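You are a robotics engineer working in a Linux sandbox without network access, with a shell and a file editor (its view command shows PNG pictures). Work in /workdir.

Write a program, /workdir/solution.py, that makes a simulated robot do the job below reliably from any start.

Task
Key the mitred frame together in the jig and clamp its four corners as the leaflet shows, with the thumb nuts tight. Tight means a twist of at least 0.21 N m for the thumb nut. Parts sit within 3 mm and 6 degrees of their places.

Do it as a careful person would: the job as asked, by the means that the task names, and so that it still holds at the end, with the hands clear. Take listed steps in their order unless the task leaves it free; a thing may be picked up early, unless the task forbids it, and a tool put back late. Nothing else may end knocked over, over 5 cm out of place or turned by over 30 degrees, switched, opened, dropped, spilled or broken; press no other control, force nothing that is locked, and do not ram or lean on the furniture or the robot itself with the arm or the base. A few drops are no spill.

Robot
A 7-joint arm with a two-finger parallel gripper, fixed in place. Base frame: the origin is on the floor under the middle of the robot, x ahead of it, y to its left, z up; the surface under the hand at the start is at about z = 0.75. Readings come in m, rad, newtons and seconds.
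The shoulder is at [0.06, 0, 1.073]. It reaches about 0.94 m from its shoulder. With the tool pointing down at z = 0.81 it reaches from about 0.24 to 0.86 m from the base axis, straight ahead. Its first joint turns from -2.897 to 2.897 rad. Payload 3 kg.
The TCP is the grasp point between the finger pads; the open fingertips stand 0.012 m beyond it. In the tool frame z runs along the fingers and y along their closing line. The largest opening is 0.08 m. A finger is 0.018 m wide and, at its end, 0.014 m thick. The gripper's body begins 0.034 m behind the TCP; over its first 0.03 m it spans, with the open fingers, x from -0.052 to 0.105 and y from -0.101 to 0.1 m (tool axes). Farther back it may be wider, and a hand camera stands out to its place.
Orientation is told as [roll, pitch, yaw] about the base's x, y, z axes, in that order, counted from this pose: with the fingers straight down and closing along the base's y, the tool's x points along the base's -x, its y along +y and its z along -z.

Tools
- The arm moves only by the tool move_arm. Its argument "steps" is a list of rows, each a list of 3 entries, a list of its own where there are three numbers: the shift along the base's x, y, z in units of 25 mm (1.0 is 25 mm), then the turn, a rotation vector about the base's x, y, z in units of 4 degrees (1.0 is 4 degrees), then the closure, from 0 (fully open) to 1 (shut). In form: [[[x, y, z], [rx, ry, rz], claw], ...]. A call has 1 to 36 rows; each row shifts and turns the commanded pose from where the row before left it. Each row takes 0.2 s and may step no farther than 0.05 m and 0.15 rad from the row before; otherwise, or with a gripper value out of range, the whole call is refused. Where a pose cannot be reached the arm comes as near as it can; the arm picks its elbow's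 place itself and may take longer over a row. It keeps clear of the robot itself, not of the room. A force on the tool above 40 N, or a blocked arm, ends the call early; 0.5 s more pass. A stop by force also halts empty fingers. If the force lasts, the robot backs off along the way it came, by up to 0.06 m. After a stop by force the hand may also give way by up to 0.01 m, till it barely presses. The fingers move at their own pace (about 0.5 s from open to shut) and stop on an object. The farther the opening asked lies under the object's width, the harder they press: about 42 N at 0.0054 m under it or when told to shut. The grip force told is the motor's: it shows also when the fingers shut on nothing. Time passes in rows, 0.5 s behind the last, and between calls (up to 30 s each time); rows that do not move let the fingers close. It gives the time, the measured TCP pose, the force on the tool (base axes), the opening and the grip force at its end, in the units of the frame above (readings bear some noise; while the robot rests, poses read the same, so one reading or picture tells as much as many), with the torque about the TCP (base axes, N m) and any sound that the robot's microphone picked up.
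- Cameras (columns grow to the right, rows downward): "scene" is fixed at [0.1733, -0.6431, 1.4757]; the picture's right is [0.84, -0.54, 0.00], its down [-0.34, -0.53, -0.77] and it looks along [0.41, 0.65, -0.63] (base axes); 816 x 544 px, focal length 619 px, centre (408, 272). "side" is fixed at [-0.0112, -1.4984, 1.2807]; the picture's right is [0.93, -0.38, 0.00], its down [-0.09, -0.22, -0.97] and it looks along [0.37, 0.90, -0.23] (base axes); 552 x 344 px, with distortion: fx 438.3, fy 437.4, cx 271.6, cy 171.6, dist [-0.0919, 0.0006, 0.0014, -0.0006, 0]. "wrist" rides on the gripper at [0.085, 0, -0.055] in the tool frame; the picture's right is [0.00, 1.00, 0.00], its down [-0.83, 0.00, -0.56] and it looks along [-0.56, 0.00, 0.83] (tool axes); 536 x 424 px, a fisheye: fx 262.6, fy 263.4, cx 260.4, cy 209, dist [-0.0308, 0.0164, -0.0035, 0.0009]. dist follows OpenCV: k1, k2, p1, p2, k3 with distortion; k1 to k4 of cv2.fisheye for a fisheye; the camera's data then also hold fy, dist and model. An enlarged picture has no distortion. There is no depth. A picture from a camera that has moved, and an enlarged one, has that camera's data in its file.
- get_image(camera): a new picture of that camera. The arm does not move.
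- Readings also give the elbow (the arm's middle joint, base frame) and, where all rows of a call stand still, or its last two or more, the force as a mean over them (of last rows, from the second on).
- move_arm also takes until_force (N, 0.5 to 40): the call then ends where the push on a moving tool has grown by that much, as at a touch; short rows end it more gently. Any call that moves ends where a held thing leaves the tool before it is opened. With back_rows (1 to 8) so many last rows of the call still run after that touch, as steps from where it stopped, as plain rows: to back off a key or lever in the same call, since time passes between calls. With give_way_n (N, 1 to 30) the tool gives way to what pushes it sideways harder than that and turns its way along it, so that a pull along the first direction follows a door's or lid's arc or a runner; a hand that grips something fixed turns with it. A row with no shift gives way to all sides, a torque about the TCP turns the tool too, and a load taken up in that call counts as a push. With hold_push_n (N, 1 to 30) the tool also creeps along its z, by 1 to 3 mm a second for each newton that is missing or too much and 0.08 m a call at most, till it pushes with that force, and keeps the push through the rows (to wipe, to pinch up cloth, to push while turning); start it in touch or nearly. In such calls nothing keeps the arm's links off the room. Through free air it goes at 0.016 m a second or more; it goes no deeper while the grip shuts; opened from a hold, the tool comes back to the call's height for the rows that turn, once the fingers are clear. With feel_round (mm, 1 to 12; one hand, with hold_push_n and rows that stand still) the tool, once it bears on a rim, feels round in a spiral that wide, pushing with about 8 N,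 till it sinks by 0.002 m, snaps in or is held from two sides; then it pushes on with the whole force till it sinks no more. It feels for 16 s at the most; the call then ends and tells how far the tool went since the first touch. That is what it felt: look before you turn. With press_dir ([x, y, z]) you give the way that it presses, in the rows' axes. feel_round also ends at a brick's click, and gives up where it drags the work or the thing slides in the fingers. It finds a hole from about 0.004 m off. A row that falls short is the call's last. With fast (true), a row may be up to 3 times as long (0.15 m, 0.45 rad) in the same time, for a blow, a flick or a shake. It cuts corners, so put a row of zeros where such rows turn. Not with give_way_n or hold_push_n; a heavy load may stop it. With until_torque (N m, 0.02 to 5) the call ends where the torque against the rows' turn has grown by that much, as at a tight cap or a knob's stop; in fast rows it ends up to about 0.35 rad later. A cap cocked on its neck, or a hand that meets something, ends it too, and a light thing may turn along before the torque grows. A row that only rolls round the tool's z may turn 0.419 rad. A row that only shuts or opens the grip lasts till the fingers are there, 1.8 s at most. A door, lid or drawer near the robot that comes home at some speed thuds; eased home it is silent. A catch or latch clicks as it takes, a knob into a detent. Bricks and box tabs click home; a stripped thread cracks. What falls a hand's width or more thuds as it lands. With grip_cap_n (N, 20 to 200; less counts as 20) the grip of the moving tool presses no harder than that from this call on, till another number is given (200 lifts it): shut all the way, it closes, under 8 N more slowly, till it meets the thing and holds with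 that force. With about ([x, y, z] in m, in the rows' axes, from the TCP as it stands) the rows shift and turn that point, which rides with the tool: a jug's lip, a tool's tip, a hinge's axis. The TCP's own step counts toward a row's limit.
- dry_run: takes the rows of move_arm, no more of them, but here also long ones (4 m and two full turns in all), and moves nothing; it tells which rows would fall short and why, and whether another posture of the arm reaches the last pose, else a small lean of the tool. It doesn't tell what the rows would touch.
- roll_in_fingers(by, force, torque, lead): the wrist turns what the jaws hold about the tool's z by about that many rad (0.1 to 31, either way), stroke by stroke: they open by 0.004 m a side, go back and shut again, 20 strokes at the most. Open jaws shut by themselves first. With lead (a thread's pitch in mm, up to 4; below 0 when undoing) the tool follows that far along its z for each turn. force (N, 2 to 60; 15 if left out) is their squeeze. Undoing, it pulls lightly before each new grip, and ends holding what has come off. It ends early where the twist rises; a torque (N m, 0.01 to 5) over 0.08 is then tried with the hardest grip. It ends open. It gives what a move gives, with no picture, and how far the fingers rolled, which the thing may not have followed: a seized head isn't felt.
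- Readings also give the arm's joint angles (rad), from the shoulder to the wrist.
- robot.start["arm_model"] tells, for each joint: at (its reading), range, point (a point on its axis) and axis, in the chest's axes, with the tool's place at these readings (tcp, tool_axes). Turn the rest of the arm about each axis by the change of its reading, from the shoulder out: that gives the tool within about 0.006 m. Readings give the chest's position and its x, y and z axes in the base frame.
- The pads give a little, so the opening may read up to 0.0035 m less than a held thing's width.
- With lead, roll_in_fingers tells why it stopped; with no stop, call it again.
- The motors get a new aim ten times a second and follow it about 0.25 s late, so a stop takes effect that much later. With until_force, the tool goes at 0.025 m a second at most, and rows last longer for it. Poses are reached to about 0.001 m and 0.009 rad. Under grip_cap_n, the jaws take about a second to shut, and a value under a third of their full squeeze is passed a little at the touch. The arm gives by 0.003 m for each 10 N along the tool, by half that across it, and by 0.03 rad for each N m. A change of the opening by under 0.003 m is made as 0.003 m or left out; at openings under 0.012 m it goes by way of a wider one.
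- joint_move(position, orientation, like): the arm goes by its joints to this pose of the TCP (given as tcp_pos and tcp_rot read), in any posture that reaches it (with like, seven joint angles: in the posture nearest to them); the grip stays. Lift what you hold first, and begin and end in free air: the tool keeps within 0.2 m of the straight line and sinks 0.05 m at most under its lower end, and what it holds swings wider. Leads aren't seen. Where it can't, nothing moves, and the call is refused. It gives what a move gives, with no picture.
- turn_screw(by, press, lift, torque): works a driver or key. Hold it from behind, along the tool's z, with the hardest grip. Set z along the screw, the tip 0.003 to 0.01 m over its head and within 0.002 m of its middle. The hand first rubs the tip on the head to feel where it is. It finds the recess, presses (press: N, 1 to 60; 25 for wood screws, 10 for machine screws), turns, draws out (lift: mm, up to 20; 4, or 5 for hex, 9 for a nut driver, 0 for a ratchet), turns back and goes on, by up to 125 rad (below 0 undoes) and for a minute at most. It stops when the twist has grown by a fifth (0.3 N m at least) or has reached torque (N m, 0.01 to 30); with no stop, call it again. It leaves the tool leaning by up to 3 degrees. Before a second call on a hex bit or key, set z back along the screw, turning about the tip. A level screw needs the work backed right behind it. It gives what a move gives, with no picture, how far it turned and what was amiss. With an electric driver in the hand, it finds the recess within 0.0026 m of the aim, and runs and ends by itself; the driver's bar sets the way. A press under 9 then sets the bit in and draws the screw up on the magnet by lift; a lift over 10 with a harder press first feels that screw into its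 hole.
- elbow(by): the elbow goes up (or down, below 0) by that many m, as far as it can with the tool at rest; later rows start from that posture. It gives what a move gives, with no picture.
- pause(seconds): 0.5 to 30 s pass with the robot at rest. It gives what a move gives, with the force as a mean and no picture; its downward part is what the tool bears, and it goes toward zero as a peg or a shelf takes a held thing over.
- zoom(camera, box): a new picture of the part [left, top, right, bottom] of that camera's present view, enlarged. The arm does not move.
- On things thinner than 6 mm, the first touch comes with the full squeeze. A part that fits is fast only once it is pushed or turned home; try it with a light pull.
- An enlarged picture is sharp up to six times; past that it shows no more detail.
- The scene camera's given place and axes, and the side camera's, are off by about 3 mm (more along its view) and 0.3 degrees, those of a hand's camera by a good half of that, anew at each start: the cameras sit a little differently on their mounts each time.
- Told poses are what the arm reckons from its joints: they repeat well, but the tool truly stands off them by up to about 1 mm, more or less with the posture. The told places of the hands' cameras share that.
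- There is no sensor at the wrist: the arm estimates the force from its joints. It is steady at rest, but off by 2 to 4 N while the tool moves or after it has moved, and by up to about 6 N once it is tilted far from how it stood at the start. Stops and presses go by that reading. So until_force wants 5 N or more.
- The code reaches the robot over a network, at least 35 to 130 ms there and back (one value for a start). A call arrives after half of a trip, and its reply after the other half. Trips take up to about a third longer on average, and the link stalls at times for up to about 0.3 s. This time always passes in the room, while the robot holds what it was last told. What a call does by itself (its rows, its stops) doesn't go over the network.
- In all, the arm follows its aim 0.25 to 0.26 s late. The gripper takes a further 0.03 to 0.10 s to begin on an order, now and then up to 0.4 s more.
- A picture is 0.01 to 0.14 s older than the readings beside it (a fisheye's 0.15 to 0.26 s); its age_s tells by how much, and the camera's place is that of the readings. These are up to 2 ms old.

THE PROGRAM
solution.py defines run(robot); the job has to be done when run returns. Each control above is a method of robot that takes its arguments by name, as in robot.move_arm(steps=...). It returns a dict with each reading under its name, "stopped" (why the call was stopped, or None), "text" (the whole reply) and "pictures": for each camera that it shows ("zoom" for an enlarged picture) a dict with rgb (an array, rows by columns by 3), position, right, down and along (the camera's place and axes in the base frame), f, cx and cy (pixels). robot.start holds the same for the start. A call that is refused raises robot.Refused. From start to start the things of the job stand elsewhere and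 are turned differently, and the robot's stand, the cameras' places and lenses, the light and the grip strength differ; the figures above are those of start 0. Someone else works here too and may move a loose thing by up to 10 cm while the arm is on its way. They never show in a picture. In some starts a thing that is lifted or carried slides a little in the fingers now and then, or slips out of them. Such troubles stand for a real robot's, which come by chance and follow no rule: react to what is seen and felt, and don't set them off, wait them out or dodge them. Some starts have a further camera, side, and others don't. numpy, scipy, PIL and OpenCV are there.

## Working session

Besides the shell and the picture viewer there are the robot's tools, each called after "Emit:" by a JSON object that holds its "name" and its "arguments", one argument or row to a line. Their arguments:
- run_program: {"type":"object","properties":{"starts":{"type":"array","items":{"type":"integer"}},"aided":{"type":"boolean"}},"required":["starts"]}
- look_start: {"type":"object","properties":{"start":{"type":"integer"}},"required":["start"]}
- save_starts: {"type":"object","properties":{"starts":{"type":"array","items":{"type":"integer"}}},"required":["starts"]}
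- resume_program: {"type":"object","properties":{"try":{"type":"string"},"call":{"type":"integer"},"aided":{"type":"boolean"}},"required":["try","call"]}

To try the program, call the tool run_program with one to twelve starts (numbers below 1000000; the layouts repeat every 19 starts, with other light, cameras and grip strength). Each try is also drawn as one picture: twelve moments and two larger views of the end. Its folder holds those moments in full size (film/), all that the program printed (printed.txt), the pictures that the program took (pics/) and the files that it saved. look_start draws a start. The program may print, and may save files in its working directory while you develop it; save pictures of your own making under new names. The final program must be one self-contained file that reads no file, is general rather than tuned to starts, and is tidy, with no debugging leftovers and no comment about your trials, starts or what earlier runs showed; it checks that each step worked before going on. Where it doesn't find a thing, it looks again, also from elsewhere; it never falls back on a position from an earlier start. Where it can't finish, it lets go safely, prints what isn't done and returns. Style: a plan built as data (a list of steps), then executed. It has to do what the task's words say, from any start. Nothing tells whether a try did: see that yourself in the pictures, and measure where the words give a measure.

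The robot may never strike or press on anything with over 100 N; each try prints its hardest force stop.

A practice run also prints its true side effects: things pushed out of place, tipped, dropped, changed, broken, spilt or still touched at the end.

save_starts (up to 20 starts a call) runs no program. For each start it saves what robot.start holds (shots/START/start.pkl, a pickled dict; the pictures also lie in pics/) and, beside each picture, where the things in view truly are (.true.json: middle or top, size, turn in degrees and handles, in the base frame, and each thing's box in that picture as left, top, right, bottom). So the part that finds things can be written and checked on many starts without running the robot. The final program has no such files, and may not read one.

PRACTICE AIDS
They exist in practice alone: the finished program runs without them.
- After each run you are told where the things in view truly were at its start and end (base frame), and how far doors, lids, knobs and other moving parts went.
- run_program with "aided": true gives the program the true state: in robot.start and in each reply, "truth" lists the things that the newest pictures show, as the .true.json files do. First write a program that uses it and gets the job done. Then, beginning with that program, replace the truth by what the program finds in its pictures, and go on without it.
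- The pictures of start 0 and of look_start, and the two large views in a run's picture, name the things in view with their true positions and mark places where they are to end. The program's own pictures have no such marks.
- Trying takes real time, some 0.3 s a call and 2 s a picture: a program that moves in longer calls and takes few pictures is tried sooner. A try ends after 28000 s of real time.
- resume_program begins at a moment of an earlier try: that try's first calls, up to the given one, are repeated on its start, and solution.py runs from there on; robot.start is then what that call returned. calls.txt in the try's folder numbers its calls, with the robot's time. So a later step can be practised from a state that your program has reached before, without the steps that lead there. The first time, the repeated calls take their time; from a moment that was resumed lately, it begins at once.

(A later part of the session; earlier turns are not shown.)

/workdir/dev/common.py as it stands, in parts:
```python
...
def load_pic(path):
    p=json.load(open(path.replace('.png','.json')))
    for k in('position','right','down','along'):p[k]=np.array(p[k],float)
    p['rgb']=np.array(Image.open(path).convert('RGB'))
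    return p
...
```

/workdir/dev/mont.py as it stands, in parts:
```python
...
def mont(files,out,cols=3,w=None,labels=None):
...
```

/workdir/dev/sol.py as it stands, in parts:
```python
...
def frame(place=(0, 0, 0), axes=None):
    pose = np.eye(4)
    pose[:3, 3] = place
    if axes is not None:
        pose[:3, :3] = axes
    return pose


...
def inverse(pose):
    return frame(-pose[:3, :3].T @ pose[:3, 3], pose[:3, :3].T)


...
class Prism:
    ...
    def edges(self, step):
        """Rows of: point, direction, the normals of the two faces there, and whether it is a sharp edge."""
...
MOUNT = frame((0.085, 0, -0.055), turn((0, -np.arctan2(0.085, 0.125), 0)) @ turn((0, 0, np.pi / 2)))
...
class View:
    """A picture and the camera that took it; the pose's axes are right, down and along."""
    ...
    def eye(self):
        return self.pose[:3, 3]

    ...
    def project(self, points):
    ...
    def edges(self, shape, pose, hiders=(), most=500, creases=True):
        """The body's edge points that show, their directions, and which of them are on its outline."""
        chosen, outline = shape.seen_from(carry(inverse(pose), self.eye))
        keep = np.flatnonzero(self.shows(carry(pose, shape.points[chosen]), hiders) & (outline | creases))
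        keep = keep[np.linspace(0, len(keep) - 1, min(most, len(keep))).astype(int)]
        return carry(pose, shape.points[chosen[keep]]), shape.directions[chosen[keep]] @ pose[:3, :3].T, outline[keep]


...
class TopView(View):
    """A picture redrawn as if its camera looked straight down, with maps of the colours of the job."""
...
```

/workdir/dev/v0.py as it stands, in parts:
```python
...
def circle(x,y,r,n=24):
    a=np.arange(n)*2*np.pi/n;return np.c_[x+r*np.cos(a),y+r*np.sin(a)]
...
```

```bash
cd /workdir; cat src/c_vision.py src/d_arm.py
```

```text
# --------------------------------------------------------------------------- pictures

class View:
    """A picture and the camera that took it; the pose's axes are right, down and along."""

    def __init__(self, rgb, pose, focal, centre, fisheye=None, hand=None, opening=FULL_OPENING):
        self.rgb, self.pose, self.fisheye = rgb, pose, fisheye
        self.focal, self.centre = np.array(focal, float), np.array(centre, float)
        self.size = np.array(rgb.shape[1::-1])
        self.hand, self.opening = hand, opening

    @property
    def eye(self):
        return self.pose[:3, 3]

    @cached_property
    def smooth(self):
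        return cv2.GaussianBlur(self.rgb.astype(np.float32), (0, 0), 0.7)

    @cached_property
    def grain(self):
        """The usual size of a slope in the picture where there is no edge."""
        return max(0.25, 0.6 * float(np.median(np.linalg.norm(np.diff(self.smooth[::5], axis=1), axis=2))))

    @cached_property
    def fingers(self):
        return hand_shape(self.opening)

    def project(self, points):
        local = (np.asarray(points) - self.eye) @ self.pose[:3, :3]
        if self.fisheye is None:
            return local[..., :2] / np.maximum(local[..., 2:], 1e-4) * self.focal + self.centre
        off_axis = np.linalg.norm(local[..., :2], axis=-1, keepdims=True) + 1e-12
        angle = np.arctan2(off_axis, local[..., 2:]).clip(0, 1.6)
        bent = angle * np.polyval([*self.fisheye[::-1], 1], angle ** 2)
        return local[..., :2] / off_axis * bent * self.focal + self.centre

    def motion(self, points):
        """The points' pixels, and how these move (2 by 3) as the points do."""
        pixels = self.project(points)
        return pixels, np.stack([self.project(points + step) - pixels for step in np.eye(3) * 1e-5], -1) / 1e-5

    def scale(self, point):
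        """Pixels to the metre at a point."""
        return float(np.sqrt(np.prod(np.linalg.svd(self.motion(np.array([point]))[1][0], compute_uv=False))))

    def covers(self, points):
        pixels = self.project(points)
        inside = ((pixels > 4) & (pixels < self.size - 4)).all(-1)
        if self.fisheye is not None:
            inside &= np.linalg.norm((pixels - self.centre) / self.focal, axis=-1) < 1.0
        return inside

    def shows(self, points, hiders=()):
        """Which points are in the picture, with neither the hand nor a hider (shape, pose) before them."""
        seen = self.covers(points)
        for shape, pose in [*hiders, (self.fingers, self.hand)]:
            back = inverse(pose)
            seen[seen] = ~shape.hides(carry(back, points[seen]), carry(back, self.eye))
        return seen

    def edges(self, shape, pose, hiders=(), most=500, creases=True):
        """The body's edge points that show, their directions, and which of them are on its outline."""
        chosen, outline = shape.seen_from(carry(inverse(pose), self.eye))
        keep = np.flatnonzero(self.shows(carry(pose, shape.points[chosen]), hiders) & (outline | creases))
        keep = keep[np.linspace(0, len(keep) - 1, min(most, len(keep))).astype(int)]
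        return carry(pose, shape.points[chosen[keep]]), shape.directions[chosen[keep]] @ pose[:3, :3].T, outline[keep]


def sample(image, pixels):
    pixels = (pixels - 0.5).astype(np.float32)
    return cv2.remap(image, pixels[..., 0], pixels[..., 1], cv2.INTER_LINEAR, borderMode=cv2.BORDER_REPLICATE)


def across(motion, directions):
    """Unit vectors of the picture, along and across edges of these directions."""
    along = unit(np.einsum("nij,nj->ni", motion, directions) + 1e-12)
    return along, along[:, ::-1] * [1, -1]


# --------------------------------------------------------------------------- fitting shapes to pictures

@dataclass
class Marks:
    """Edge points of a model, each with how far along its normal the picture has that edge."""
    points: np.ndarray
    normals: np.ndarray
    offsets: np.ndarray     # NaN where no edge was found
    pixel: np.ndarray       # the size of a pixel there
    outline: np.ndarray

    def levers(self, pivot):
        """How the offsets change as the body shifts and turns in the pivot's axes."""
        axes = pivot[:3, :3]
        return np.c_[self.normals @ axes, np.cross(self.points - pivot[:3, 3], self.normals) @ axes]

    @staticmethod
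    def joined(several):
        return Marks(*(np.concatenate(column) for column in zip(*(vars(marks).values() for marks in several))))


def find_edges(view, points, directions, outline, reach):
    """Looks across each edge, as far as reach, for the picture's edge."""
    if not len(points):
        return Marks(points, points, np.zeros(0), np.zeros(0), outline)
    pixels, motion = view.motion(points)
    along, normal = across(motion, directions)
    gain = np.einsum("ni,nij->nj", normal, motion)
    pixel = 1 / np.linalg.norm(gain, axis=1)
    limit = np.clip(reach / pixel, 2.0, 40.0)[:, None]
    steps = span(limit.max() + 1.5, 0.5)
    line = pixels[:, None] + normal[:, None] * steps[:, None]
    profile = np.mean([sample(view.smooth, line + along[:, None] * aside) for aside in (-2, -1, 0, 1, 2)], 0)
    slope = np.linalg.norm(profile[:, 2:] - profile[:, :-2], axis=2)
    before, here, after, steps = slope[:, :-2], slope[:, 1:-1], slope[:, 2:], steps[2:-2]
    peaks = (here >= before) & (here > after) & (here > 2.5 * view.grain) & (abs(steps) <= limit)
    merit = peaks * np.sqrt(here) * np.exp(-0.7 * (steps / limit) ** 2)
    best = (np.arange(len(points)), merit.argmax(1))
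    finer = 0.25 * (before[best] - after[best]) / np.minimum(before[best] - 2 * here[best] + after[best], -1e-6)
    offsets = np.where(merit[best] > 0, (steps[best[1]] + finer) * pixel, np.nan)
    return Marks(points, gain * pixel[:, None], offsets, pixel, outline)


def settle_on(marks, levers, spread, so_far, reach):
    """The small move that lays the marks on their edges; it sets outliers aside and heeds the spread."""
    found = np.isfinite(marks.offsets)
    levers, offsets, pixel = levers[found] * spread, marks.offsets[found], marks.pixel[found]
    trust = np.where(marks.outline[found], 1, 0.3) / (0.4 * pixel + 0.05 * MM) ** 2 / 8
    so_far = so_far / np.maximum(spread, 1e-12)
    step = np.zeros(len(spread))
    for tolerance in np.geomspace(reach, reach / 4, 6):
        weights = trust / (1 + ((offsets - levers @ step) / np.maximum(tolerance, 0.5 * pixel)) ** 2) ** 2
        normal = levers.T @ (levers * weights[:, None]) + np.eye(len(spread))
        step = np.linalg.solve(normal, levers.T @ (weights * offsets) - so_far)
    return step * spread


def nudge(pivot, move):
    """The motion, in the base frame, of a shift and a turn that are given in the pivot's axes."""
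    return pivot @ frame(move[:3], turn(move[3:])) @ inverse(pivot)


def leeway(x=0, y=0, z=0, roll=0, pitch=0, yaw=0):
    """How far a pose may be off, from mm and degrees."""
    return np.array([x * MM, y * MM, z * MM, roll * DEG, pitch * DEG, yaw * DEG])


def mark_bodies(views, bodies, hiders, reach, creases):
    return Marks.joined([find_edges(view, *view.edges(*body, [*hiders, *bodies[:i], *bodies[i + 1:]],
                                                      creases=creases), reach)
                         for view in views for i, body in enumerate(bodies)])


def support_of(views, bodies, hiders=()):
    """The share of the bodies' outline that the pictures confirm."""
    marks = mark_bodies(views, bodies, hiders, 0.8 * MM, False)
    close = abs(marks.offsets) < np.maximum(0.35 * MM, 0.9 * marks.pixel)
    return close.sum() / max(len(close), 25)


def fit(views, bodies, pivot, spread, hiders=(), reach=2 * MM):
    """The motion that lays the bodies (shape, pose), moved as one, on the pictures, and its support."""
    move = np.zeros(6)
    for reach in [*np.geomspace(reach, 0.5 * MM, 4), 0.4 * MM]:
        moved = [(shape, nudge(pivot, move) @ pose) for shape, pose in bodies]
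        marks = mark_bodies(views, moved, hiders, reach, reach < 0.6 * MM)
        move += settle_on(marks, marks.levers(shifted(pivot, pivot[:3, :3] @ move[:3])), spread, move, reach)
    motion = nudge(pivot, move)
    return motion, support_of(views, [(shape, motion @ pose) for shape, pose in bodies], hiders)


def edge_field(image, blur, floor):
    """For each pixel, twice the bearing of the edge there, as a vector that is the longer the clearer it is."""
    image = cv2.GaussianBlur(image.astype(np.float32), (0, 0), max(0.6, blur / 2))
    dy, dx = (slope.reshape(*image.shape[:2], -1) for slope in np.gradient(image, axis=(0, 1)))
    xx, yy, xy = (dx * dx).sum(2), (dy * dy).sum(2), (dx * dy).sum(2)
    strength = xx + yy + (floor / max(1.0, blur)) ** 2
    return cv2.GaussianBlur(np.dstack([(xx - yy) / strength, 2 * xy / strength]), (0, 0), max(0.5, blur / 2))


def scan(view, edges, shape, poses, shifts, hiders=(), best=3):
    """Tries each pose at each shift against an edge field; gives the best (score, pose), one for a pose."""
    found = []
    for pose in poses:
        points, directions, _ = view.edges(shape, pose, hiders, most=110, creases=False)
        if len(points) < 15:
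            continue
        pixels, motion = view.motion(points)
        x, y = across(motion, directions)[1].T
        tried = pixels + np.einsum("nij,sj->sni", motion, shifts)
        scores = np.einsum("snk,nk->s", sample(edges, tried), np.c_[x * x - y * y, 2 * x * y]) / len(points)
        found.append((scores.max(), shifted(pose, shifts[scores.argmax()])))
    return sorted(found, key=lambda entry: -entry[0])[:best]


def upright_at(point):
    return flat(*point)


def fit_lying(views, shape, pose, hiders=(), reach=2 * MM):
    """Fits a body that keeps its height and lies as it does; gives (support, pose)."""
    pivot = frame(carry(pose, shape.middle))
    motion, support = fit(views, [(shape, pose)], pivot, leeway(5, 5, yaw=10), hiders, reach)
    return support, motion @ pose


def spun(shape, pose, angle):
    """The pose turned about the upright through the body's middle."""
    return nudge(frame(carry(pose, shape.middle)), leeway(yaw=angle / DEG)) @ pose


def search_lying(view, shape, pose, distance, swing, hiders=(), step=1.2 * MM):
    """Looks for a body within a distance and a swing of a pose; gives (support, pose)."""
    edges = edge_field(view.rgb, step * view.scale(carry(pose, shape.middle)), 6 * view.grain)
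    poses = [spun(shape, pose, angle) for angle in span(swing, 1.6 * step / shape.radius)]
    shifts = grid(span(distance, step), span(distance, step), [0])
    fits = [fit_lying([view], shape, guess, hiders, 1.3 * step) for _, guess in scan(view, edges, shape, poses, shifts, hiders)]
    return max(fits, key=lambda entry: entry[0], default=(0.0, pose))


# --------------------------------------------------------------------------- the table from above

class TopView(View):
    """A picture redrawn as if its camera looked straight down, with maps of the colours of the job."""
    CELL = 2 * MM

    def __init__(self, view, reach=0.42):
        cells = int(2 * reach / self.CELL)
        depth = view.eye[2] - TABLE - 15 * MM
        ahead = view.pose[:3, 2] * [1, 1, 0] * 0.15
        middle = np.array([*view.eye[:2], TABLE + 15 * MM]) + ahead
        offsets = (np.arange(cells) + 0.5 - cells / 2) * self.CELL
        self.ground = middle + np.dstack([*np.meshgrid(offsets, -offsets), np.zeros((cells, cells))])
        super().__init__(sample(view.rgb, view.project(self.ground)), frame(view.eye, np.diag([1.0, -1.0, -1.0])),
                         [depth / self.CELL] * 2, cells / 2 - ahead[:2] * [1, -1] / self.CELL,
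                         hand=view.hand, opening=view.opening)
        self.source = view
        coarse = self.ground[2::4, 2::4]
        shown = view.shows(coarse.reshape(-1, 3)).reshape(coarse.shape[:2]).astype(np.uint8)
        self.valid = cv2.resize(cv2.erode(shown, np.ones((3, 3))), (cells, cells), interpolation=cv2.INTER_NEAREST) > 0
        self.colours = self.sort_colours()

    def covers(self, points):
        return super().covers(points) & self.source.covers(points)

    def sort_colours(self):
        """Each colour is judged against the table's own, which takes out the camera's cast."""
        logs = np.log(self.smooth + 8)
        beneath = np.linalg.norm(self.ground[..., :2] - [0.6, 0.05], axis=2) < 0.48
        usual = self.valid & beneath & (logs[..., 0] - logs[..., 2] < 0.42)
        usual &= logs.mean(2) < np.percentile(logs.mean(2)[usual], 30) + 0.35
        logs -= np.median(logs[usual], 0)
        light, redness, yellowness = logs.mean(2), logs[..., 0] - logs[..., 1], logs[..., 1] - logs[..., 2]
        colours = {"red": (redness > 0.42) & (yellowness < 0.45 * redness),
                   "orange": (redness > 0.17) & (yellowness > 0.22) & (yellowness > 0.6 * redness),
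                   "green": redness < -0.2,
                   "white": (light > 0.42) & (abs(redness) < 0.2) & (yellowness < 0.14)}
        levels = np.clip(light * 60 + 128, 0, 255).astype(np.uint8)
        plain = self.valid & (light < 0.4) & ~colours["red"] & ~colours["orange"]
        around = cv2.medianBlur(np.where(plain, levels, 128).astype(np.uint8), 35)
        colours["dark"] = (levels < around - 15.0) & ~colours["red"] & ~colours["orange"]
        return {name: mask & self.valid for name, mask in colours.items()}

    def footprint(self, shape, pose, margin=0.0):
        """The cells that a body covers in the picture."""
        mask = np.zeros(self.valid.shape, np.uint8)
        for prism in shape.solids:
            corners = [(*corner, z) for corner in prism.outline for z in (prism.low, prism.high)]
            pixels = self.project(carry(pose, corners)).clip(-5000, 5000)
            cv2.fillConvexPoly(mask, cv2.convexHull(pixels.astype(np.int32)), 1)
        size = 2 * int(margin / self.CELL) + 1
        return cv2.dilate(mask, cv2.getStructuringElement(cv2.MORPH_ELLIPSE, (size, size))) > 0

    def patches(self, mask, least):
        """The connected patches of a mask that have at least this area, each as a mask, the largest first."""
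        mask = cv2.morphologyEx(mask.astype(np.uint8), cv2.MORPH_OPEN, np.ones((3, 3)))
        count, labels, stats, _ = cv2.connectedComponentsWithStats(mask)
        areas = stats[:, cv2.CC_STAT_AREA] * self.CELL ** 2
        return [labels == k for k in sorted(range(1, count), key=lambda k: -areas[k]) if areas[k] >= least]


# --------------------------------------------------------------------------- the arm

SHOULDER = np.array([0.06, 0.0, 1.073])
ROLL_RANGE = (-108 * DEG, 198 * DEG)    # the hand's yaw, counted from the bearing of its place
STILL = [0.0, 0.0, 0.0]


def hand_pose(place, yaw, lean=STILL):
    """Fingers down, turned by yaw and then leant by a level rotation vector."""
    return frame(place, turn(lean) @ turn((0, 0, yaw)) @ FINGERS_DOWN)


def bearing(place):
    return np.arctan2(place[1] - SHOULDER[1], place[0] - SHOULDER[0])


def yaw_and_lean(hand):
    """The inverse of hand_pose, with the yaw that the wrist's range has."""
    axis = np.cross(-UP, hand[:3, 2])
    lean = axis / max(np.linalg.norm(axis), 1e-9) * np.arccos(np.clip(-hand[2, 2], -1, 1))
    middle = bearing(hand[:3, 3]) + np.mean(ROLL_RANGE)
    return middle + wrap(yaw_of(turn(-lean) @ hand[:3, :3] @ FINGERS_DOWN) - middle), lean


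def reach_left(hand):
    """By how much the arm could still stretch with the hand there; below 0 it cannot take that pose."""
    flange = hand[:3, 3] - 0.207 * hand[:3, 2] - SHOULDER
    along = flange @ hand[:3, 2]
    wrist = np.hypot(along, np.sqrt(flange @ flange - along ** 2) - 0.088)
    roll = yaw_and_lean(hand)[0] - bearing(hand[:3, 3])
    return min(0.719 - wrist, wrist - 0.24) if ROLL_RANGE[0] <= roll <= ROLL_RANGE[1] else -1.0


def between(start, goal, stride=0.035, swing=0.11, ease=True):
    """The poses of a straight move, the goal included, on which the wrist stays in its range."""
    (yaw_a, lean_a), (yaw_b, lean_b) = yaw_and_lean(start), yaw_and_lean(goal)
    way = goal[:3, 3] - start[:3, 3]
    turned = np.hypot(yaw_b - yaw_a, np.linalg.norm(lean_b - lean_a))
    count = max(1, int(np.ceil(max(np.linalg.norm(way) / stride, turned / swing) - 1e-6)))
    weights = np.r_[0.4, np.ones(count - 1), 0.6] if ease and count > 1 else np.ones(count)
    return [hand_pose(start[:3, 3] + way * share, yaw_a + (yaw_b - yaw_a) * share, lean_a + (lean_b - lean_a) * share)
            for share in np.cumsum(weights) / weights.sum()]


class Arm:
    """The robot's controls, with all poses in the frame in which its hand camera is told."""

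    def __init__(self, robot):
        self.robot, self.reading = robot, robot.start
        self.lens = robot.start["pictures"]["wrist"]
        self.camera_error = np.eye(4)       # the camera's true pose, from its told one
        self.offset = np.zeros(3)           # the hand's place as its camera tells it, from the TCP's reading
        self.closure = 0.0
        self.aim = self.told                # where the rows have sent the TCP, in the terms of the readings
        self.view_from(self.lens)

    @property
    def told(self):
        axes = Rotation.from_euler("xyz", self.reading["tcp_rot"]).as_matrix()
        return frame(self.reading["tcp_pos"], axes @ FINGERS_DOWN)

    @property
    def hand(self):
        return shifted(self.told, self.offset)

    @property
    def goal(self):
        return shifted(self.aim, self.offset)

    @property
    def opening(self):
        return self.reading["gripper_width"]

    def run(self, poses, rest=0, **options):
        """Goes through the poses, a row for each; tells whether it got to the end."""
        aims = [self.aim] + [shifted(pose, -self.offset) for pose in poses]
        rows = [[((b[:3, 3] - a[:3, 3]) / 0.025).tolist(), (turn_between(a, b) / (4 * DEG)).tolist(), self.closure]
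                for a, b in zip(aims, aims[1:])] + [[STILL, STILL, self.closure]] * rest
        for first in range(0, len(rows), 36):
            self.reading = self.robot.move_arm(steps=rows[first:first + 36], **options)
            if self.reading["stopped"]:
                self.aim = self.told
                return False
        self.aim = aims[-1]
        return True

    def move(self, *goals, stride=0.035, rest=0, **options):
        poses = [self.goal]
        for goal in goals:
            poses += between(poses[-1], goal, stride)
        return self.run(poses[1:], rest, **options)

    def feel_to(self, goal, force=6.0, stride=4 * MM):
        """A slow move that ends at a touch; tells whether it got to the goal untouched."""
        return self.run(between(self.goal, goal, stride, ease=False), until_force=force)

    def set_opening(self, opening):
        self.closure = float(np.clip(1 - opening / FULL_OPENING, 0, 1))

    def grip(self, opening):
        self.set_opening(opening)
        self.run([], rest=1)

    def rest(self, seconds=0.5):
        self.reading = self.robot.pause(seconds=seconds)

    def view_from(self, picture):
        told = frame(picture["position"], np.array([picture["right"], picture["down"], picture["along"]]).T)
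        told[:3, :3] = Rotation.from_matrix(told[:3, :3]).as_matrix()
        hand = told @ inverse(MOUNT)
        self.offset = hand[:3, 3] - self.told[:3, 3]
        return View(picture["rgb"], told @ self.camera_error, (picture["f"], picture.get("fy", picture["f"])),
                    (picture["cx"], picture["cy"]), picture["dist"] if picture.get("model") == "fisheye" else None,
                    hand, self.opening)

    def look(self):
        return self.view_from(self.robot.get_image(camera="wrist")["pictures"]["wrist"])

    def zoom(self, points, margin=5 * MM):
        """An enlarged picture of the points and a margin round them, as far as the camera has them in view."""
        lens = self.lens
        whole = View(lens["rgb"], self.hand @ MOUNT @ self.camera_error, (lens["f"], lens["fy"]),
                     (lens["cx"], lens["cy"]), lens["dist"])
        points = np.reshape(points, (-1, 3))
        pixels = whole.project((points[:, None] + np.vstack([np.eye(3), -np.eye(3)]) * margin).reshape(-1, 3))
        low, high = (np.clip(end, [40, 0], whole.size - [40, 30]) for end in (pixels.min(0), pixels.max(0)))
        half = np.clip((high - low).max() / 2, 44, 170)
        middle = np.clip((low + high) / 2, half, whole.size - half)
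        window = [int(value) for value in (*(middle - half), *(middle + half))]
        return self.view_from(self.robot.zoom(camera="wrist", box=window)["pictures"]["zoom"])
```

```bash
cd /workdir; cat dev/common.py dev/mont.py dev/build.py dev/tail_collect.py; ls runs/007_start2 runs/007_start2/pics; cat shots/0/pics/000_scene.true.json | head -c 3000
```

```text
import pickle,json,numpy as np,cv2,os,glob
from PIL import Image
def load_start(s):
    st=pickle.load(open(f'/workdir/shots/{s}/start.pkl','rb'))
    th={}
    for c in st['pictures']:
        for t in json.load(open(f'/workdir/shots/{s}/pics/000_{c}.true.json'))['things']:
            th[tuple(t['centre'])]=t
    return st,list(th.values())
def load_pic(path):
    p=json.load(open(path.replace('.png','.json')))
    for k in('position','right','down','along'):p[k]=np.array(p[k],float)
    p['rgb']=np.array(Image.open(path).convert('RGB'))
    return p
def proj(p,X):
    X=np.asarray(X,float)
    d=X-p['position']
    x=d@p['right'];y=d@p['down'];z=d@p['along']
    m=p.get('model');fy=p.get('fy',p['f'])
    if m=='fisheye':
        r=np.hypot(x,y);th=np.arctan2(r,z);k=p['dist']
        td=th*(1+k[0]*th**2+k[1]*th**4+k[2]*th**6+k[3]*th**8)
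        s=td/np.maximum(r,1e-12);a=x*s;b=y*s
    else:
        a=x/z;b=y/z
        if m=='radial':
            k1,k2,p1,p2,k3=p['dist'];r2=a*a+b*b;g=1+k1*r2+k2*r2*r2+k3*r2**3
            a,b=a*g+2*p1*a*b+p2*(r2+2*a*a),b*g+p1*(r2+2*b*b)+2*p2*a*b
    return np.stack([p['f']*a+p['cx'],fy*b+p['cy']],-1)
def ortho(p,x0,x1,y0,y1,z,res):
    # rows: x decreasing ; cols: y decreasing (as seen from the robot)
    xs=np.arange(x1,x0,-res);ys=np.arange(y1,y0,-res)
    G=np.stack([*np.meshgrid(xs,ys,indexing='ij'),np.full((len(xs),len(ys)),z)],-1)
    uv=proj(p,G).astype(np.float32)-0.5
    return cv2.remap(p['rgb'],uv[...,0],uv[...,1],cv2.INTER_CUBIC)
import sys
from PIL import Image, ImageDraw
def mont(files,out,cols=3,w=None,labels=None):
    ims=[Image.open(f).convert('RGB') if isinstance(f,str) else Image.fromarray(f) for f in files]
    if w: ims=[im.resize((w,int(im.height*w/im.width)),Image.LANCZOS) for im in ims]
    W=max(i.width for i in ims);H=max(i.height for i in ims)
    rows=(len(ims)+cols-1)//cols
    M=Image.new('RGB',(W*cols,H*rows))
    d=ImageDraw.Draw(M)
    for k,im in enumerate(ims):
        M.paste(im,((k%cols)*W,(k//cols)*H))
        d.text(((k%cols)*W+3,(k//cols)*H+3),str(labels[k]) if labels else (files[k][-28:] if isinstance(files[k],str) else str(k)),fill=(255,255,0))
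    M.save(out)
if __name__=='__main__':
    mont(sys.argv[4:],sys.argv[1],int(sys.argv[2]),int(sys.argv[3]) or None)
import sys,glob,os
src=''.join(open(f).read() for f in sorted(glob.glob('/workdir/src/[a-z]_*.py')))
open('/workdir/dev/sol.py','w').write(src)
tail=open(f'/workdir/dev/tail_{sys.argv[1]}.py').read() if len(sys.argv)>1 else ''
open('/workdir/solution.py','w').write(src+tail)


def run(robot):
    arm=Arm(robot)
    for x,y in ((0.38,-0.25),(0.64,-0.25),(0.66,0.1),(0.6,0.45),(0.38,0.45),(0.38,0.1)):
        arm.move(hand_pose((x,y,1.04),0),rest=1);v=arm.look()
        top=TopView(v)
        g=top.patches(top.colours['green'],0.008)
        if y==0.1 and x>0.6:J=top.ground[g[0]].mean(0)
    J[2]=0.768;print('jig',np.round(J,3))
    for yaw in(-90,0,90,180):
        arm.move(hand_pose(J+[0,0,0.17],yaw*DEG),rest=1);arm.look();arm.zoom(carry(frame(J),JIG.solids[0].outline@np.eye(2,3)))
    for s in CORNERS:
        for yaw in(-45,45):
            c=J+np.r_[FRAME*s,0];arm.move(hand_pose(c+[0,0,0.075]-np.r_[s*0.015,0],yaw*DEG),rest=1);arm.zoom(c-np.r_[s*0.012,0],0.05)
    for k in range(3):
        g=hand_pose(J+[-0.1,0.01*k,0.12],0.3*k)
        arm.move(g);t=arm.reading['time_s']
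        r=robot.joint_move(position=arm.aim[:3,3].tolist(),orientation=[0,0,0.3*k],like=arm.reading['joint angles']);arm.reading=r
        print('jm %.1f s'%(r['time_s']-t),np.round((arm.told-arm.aim)[:3,3]*1e3,1),np.round(turn_between(arm.aim,arm.told)*1e3,1),r['stopped'])
runs/007_start2:
calls.txt
film
film.png
pics
printed.txt
solution.py

runs/007_start2/pics:
000_scene.json
000_scene.png
000_side.json
000_side.png
000_wrist.json
000_wrist.png
002_wrist.json
002_wrist.png
004_wrist.json
004_wrist.png
007_wrist.json
007_wrist.png
009_wrist.json
009_wrist.png
012_wrist.json
012_wrist.png
014_wrist.json
014_wrist.png
017_wrist.json
017_wrist.png
018_zoom.json
018_zoom.png
020_wrist.json
020_wrist.png
021_zoom.json
021_zoom.png
024_wrist.json
024_wrist.png
025_zoom.json
025_zoom.png
027_wrist.json
027_wrist.png
028_zoom.json
028_zoom.png
032_zoom.json
032_zoom.png
034_zoom.json
034_zoom.png
037_zoom.json
037_zoom.png
039_zoom.json
039_zoom.png
042_zoom.json
042_zoom.png
044_zoom.json
044_zoom.png
047_zoom.json
047_zoom.png
049_zoom.json
049_zoom.png
{"time_s": 0.0, "things": [{"name": "long mitred moulding", "centre": [0.689, 0.378, 0.759], "size": [0.24, 0.036, 0.018], "yaw": -178.0, "tilt": 0, "foot_top_z": [0.75, 0.768], "box": [302, 172, 399, 214]}, {"name": "short mitred moulding", "centre": [0.673, 0.509, 0.759], "size": [0.18, 0.036, 0.018], "yaw": -1.0, "tilt": 0, "foot_top_z": [0.75, 0.768], "box": [289, 165, 328, 188]}, {"name": "long mitred moulding", "centre": [0.53, 0.446, 0.759], "size": [0.24, 0.036, 0.018], "yaw": 0.0, "tilt": 0, "foot_top_z": [0.75, 0.768], "box": [223, 183, 330, 227]}, {"name": "short mitred moulding", "centre": [0.542, 0.643, 0.759], "size": [0.18, 0.036, 0.018], "yaw": -60.0, "tilt": 0, "foot_top_z": [0.75, 0.768], "box": [211, 149,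 274, 177]}, {"name": "butterfly key", "centre": [0.785, -0.172, 0.764], "size": [0.024, 0.016, 0.029], "yaw": -18.0, "tilt": 0, "foot_top_z": [0.75, 0.779], "box": [560, 318, 581, 339]}, {"name": "corner hold-down", "centre": [0.466, 0.051, 0.765], "size": [0.064, 0.04, 0.03], "yaw": 53.0, "tilt": 0, "foot_top_z": [0.75, 0.78], "box": [316, 301, 348, 342]}, {"name": "butterfly key", "centre": [0.694, -0.059, 0.764], "size": [0.024, 0.016, 0.029], "yaw": -19.0, "tilt": 0, "foot_top_z": [0.75, 0.779], "box": [475, 299, 492, 319]}, {"name": "corner hold-down", "centre": [0.632, -0.181, 0.765], "size": [0.064, 0.04, 0.03], "yaw": -99.0, "tilt": 0, "foot_top_z": [0.75, 0.78], "box": [478, 345, 524, 391]}, {"name": "butterfly key", "centre": [0.617, -0.291, 0.764], "size": [0.024, 0.016, 0.029], "yaw": 16.0, "tilt": 0, "foot_top_z": [0.75, 0.779], "box": [531, 411, 552, 439]}, {"name": "corner hold-down", "centre": [0.825, -0.299, 0.765], "size": [0.064, 0.04, 0.03], "yaw": 36.0, "tilt": 0, "foot_top_z": [0.75, 0.78], "box": [630, 344, 667, 393]}, {"name": "butterfly key", "centre": [0.566, -0.36, 0.764], "size": [0.024, 0.016, 0.029], "yaw": -126.0, "tilt": 0, "foot_top_z": [0.75, 0.779], "box": [539, 465, 556, 495]}, {"name": "corner hold-down", "centre": [0.365, -0.149, 0.765], "size": [0.064, 0.04, 0.03], "yaw": 28.0, "tilt": 0, "foot_top_z": [0.75, 0.78], "box": [306, 406, 358, 464]}, {"name": "thumb nut", "centre": [0.689, -0.278, 0.759], "size": [0.032, 0.028, 0.019], "yaw": 9.0, "tilt": 0, "foot_top_z": [0.75, 0.769], "box": [561, 386, 585, 409]}, {"name": "thumb nut", "centre": [0.714, -0.143, 0.759], "size": [0.032, 0.028, 0.019], "yaw": 171.0, "tilt": 0, "foot_top_z": [0.75, 0.769], "box": [515, 326, 535, 345]}, {"name": "thumb nut", "centre": [0.545, -0.077, 0.759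], "size": [0.032, 0.028, 0.019], "yaw": 111.0, "tilt": 0, "foot_top_z": [0.75, 0.769], "box": [405, 341, 424, 362]}, {"name": "thumb nut", "centre": [0.476, -0.19, 0.759], "size": [0.032, 0.028, 0.019], "yaw": 15.0, "tilt": 0, "foot_top_z": [0.75, 0.769], "box": [406, 408, 428, 432]}]}
```

View /workdir/start0/pics/000_scene.png

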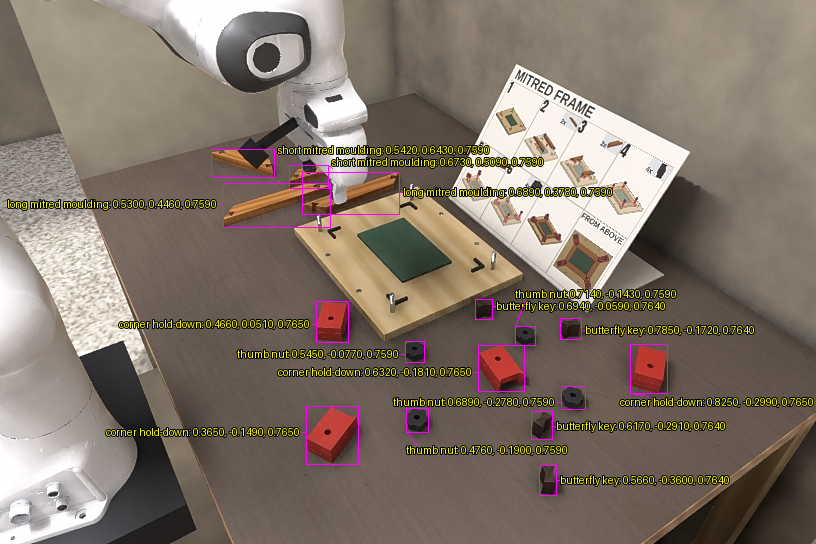

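```bash
cd /workdir; python3 dev/mont.py viz/a.png 3 536 $(ls runs/007_start9/pics/*wrist.png | sed -n 2,7p); python3 dev/mont.py viz/b.png 4 400 $(ls runs/007_start9/pics/*zoom.png)
```

```text
(no output)
```

View /workdir/viz/a.png

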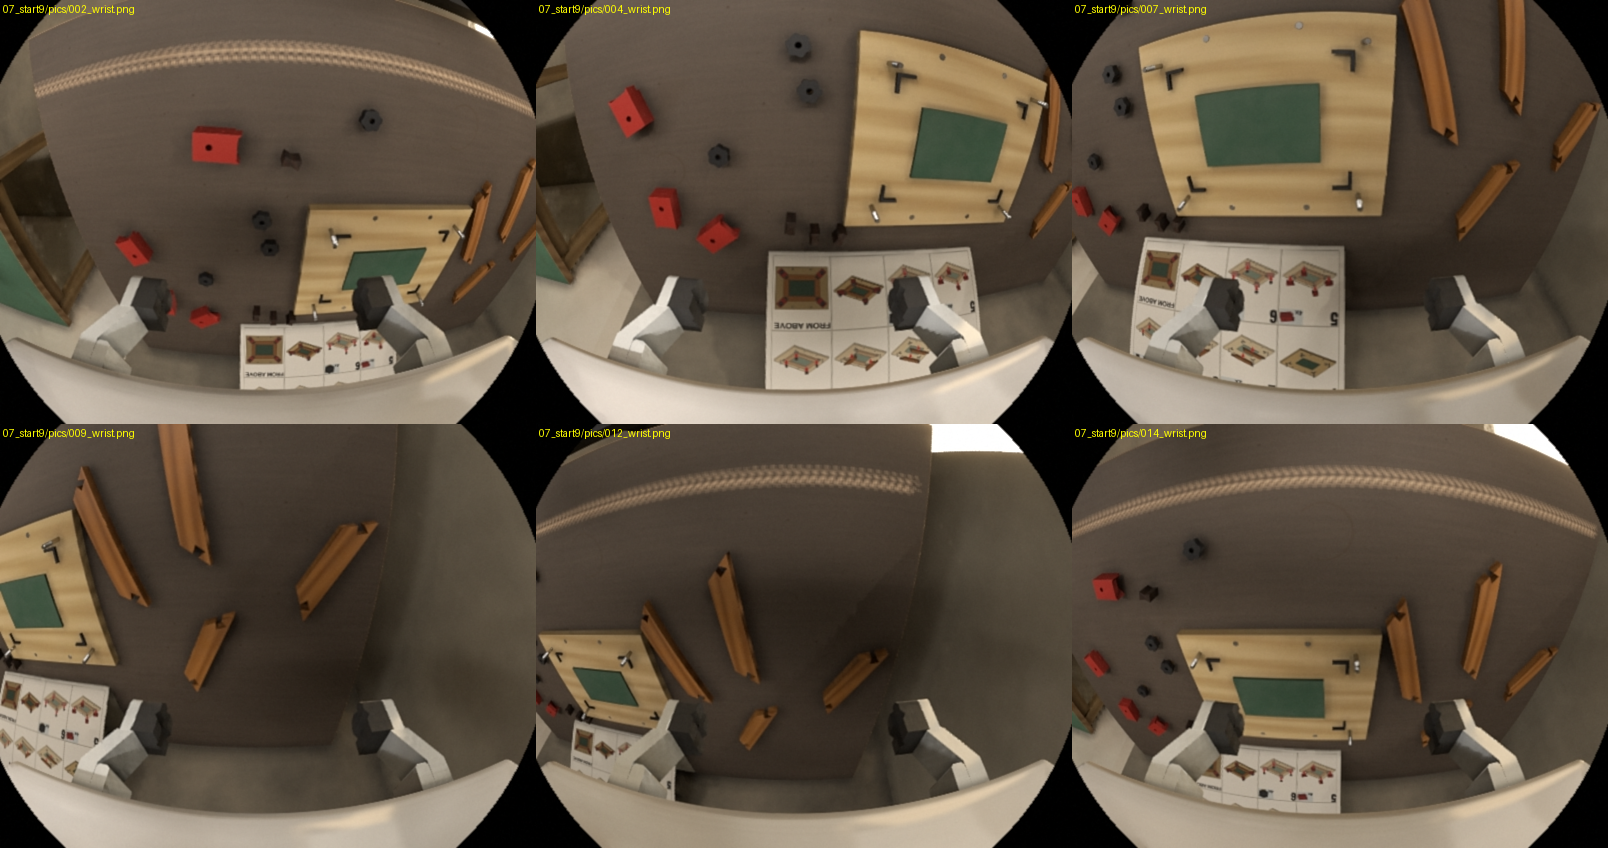

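View /workdir/viz/b.png

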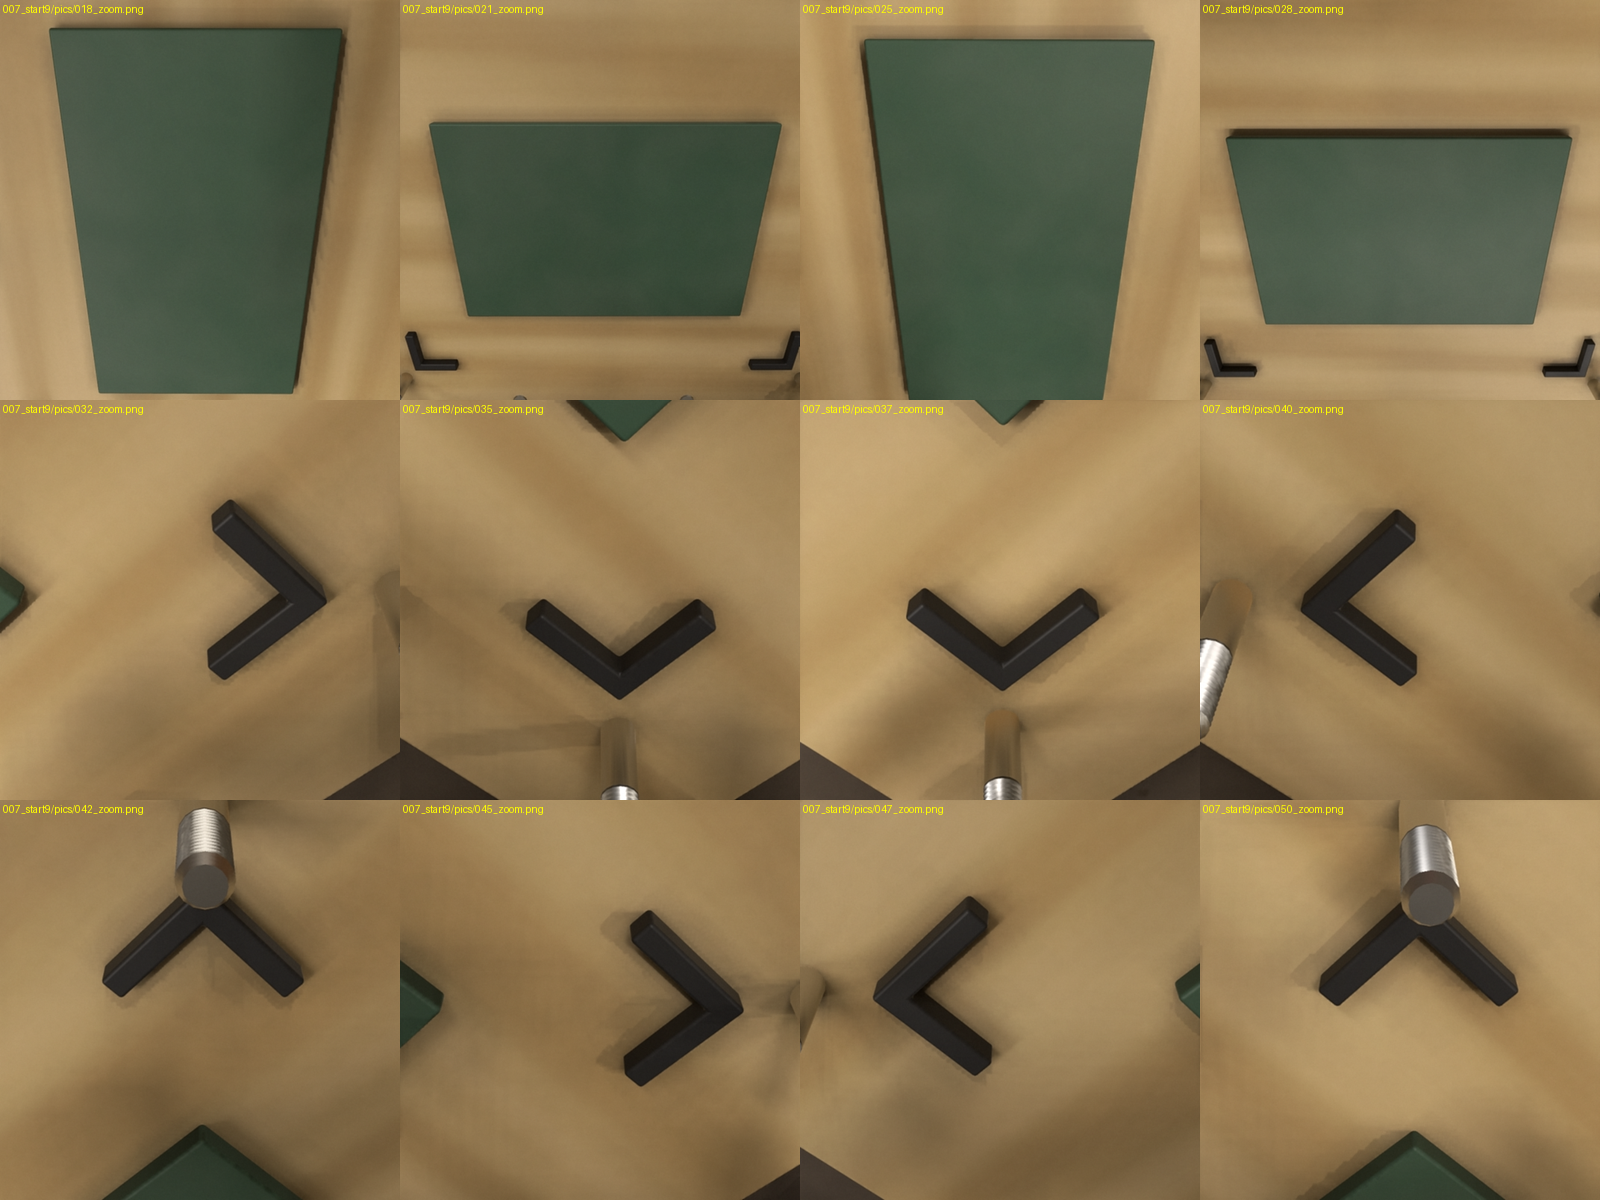

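```bash
cd /workdir; cat > dev/off.py <<'E'
import sys,glob,time,json
sys.path.insert(0,'/workdir/dev')
from sol import *
from common import load_pic,load_start
from mont import mont
from PIL import Image
np.set_printoptions(precision=3,suppress=True,linewidth=160)
def lv(path,err=np.eye(4),opening=0.08):
    p=load_pic(path)
    told=frame(p['position'],np.array([p['right'],p['down'],p['along']]).T)
    told[:3,:3]=Rotation.from_matrix(told[:3,:3]).as_matrix()
    v=View(p['rgb'],told@err,(p['f'],p.get('fy',p['f'])),(p['cx'],p['cy']),p['dist'] if p.get('model')=='fisheye' else None,told@inverse(MOUNT),opening)
    v.told=told;v.path=path
    return v
def draw(v,bodies,k=1,hiders=(),colour=(0,255,255),img=None):
    if img is None: img=cv2.resize(v.rgb,None,fx=k,fy=k,interpolation=cv2.INTER_CUBIC)
    for i,b in enumerate(bodies):
        pts,_,o=v.edges(*b,[*hiders,*bodies[:i],*bodies[i+1:]],most=2000)
        if not len(pts):continue
        for p,oo in zip(v.project(pts)*k,o):
            cv2.circle(img,(int((p[0]-.5)*16),int((p[1]-.5)*16)),10,colour if oo else (255,0,255),-1,cv2.LINE_AA,4)
    return img
def masks(t):
    img=t.rgb.copy()//2
    for n,c in dict(red=(255,0,0),orange=(255,160,0),green=(0,255,0),white=(255,255,255),dark=(0,120,255)).items():
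        img[t.colours[n]]=c
    img[~t.valid]//=3
    return img
E
python3 dev/build.py collect; cat > /tmp/t1.py <<'E'
from off import *
ims=[]
for s in (2,4,5,9,17,18):
    fs=sorted(glob.glob(f'/workdir/runs/007_start{s}/pics/*wrist.png'))[1:7]
    for f in fs[:4]:
        t0=time.time();t=TopView(lv(f));dt=time.time()-t0
        ims.append(masks(t))
print(dt)
mont(ims,'/workdir/viz/a.png',6,320)
E
cd dev; PYTHONPATH=. python3 /tmp/t1.py
```

```text
Traceback (most recent call last):
  File "/tmp/t1.py", line 1, in <module>
    from off import *
  File "/workdir/dev/off.py", line 3, in <module>
    from sol import *
  File "/workdir/dev/sol.py", line 5, in <module>
    import cv2
ModuleNotFoundError: No module named 'cv2'
```

View /workdir/viz/a.png

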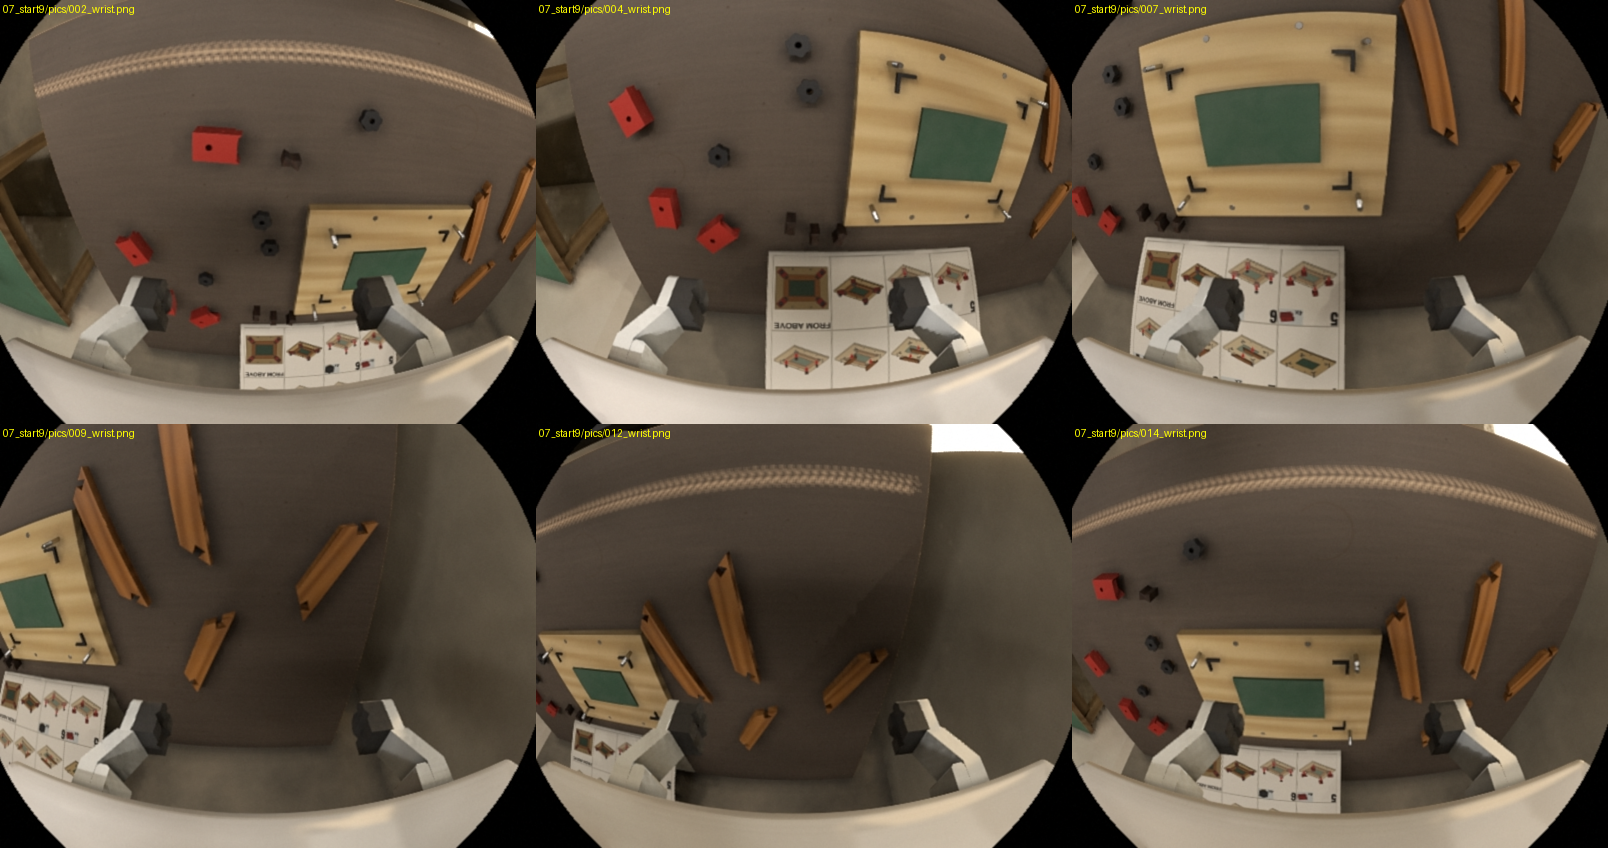

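```bash
cd /workdir; echo $PYTHONPATH; cat > dev/py <<'E'
#!/bin/bash
PYTHONPATH=$PYTHONPATH:/workdir/dev OMP_NUM_THREADS=1 OPENBLAS_NUM_THREADS=1 exec python3 "$@"
E
chmod +x dev/py; dev/py /tmp/t1.py
```

```text
0.05038642883300781
```

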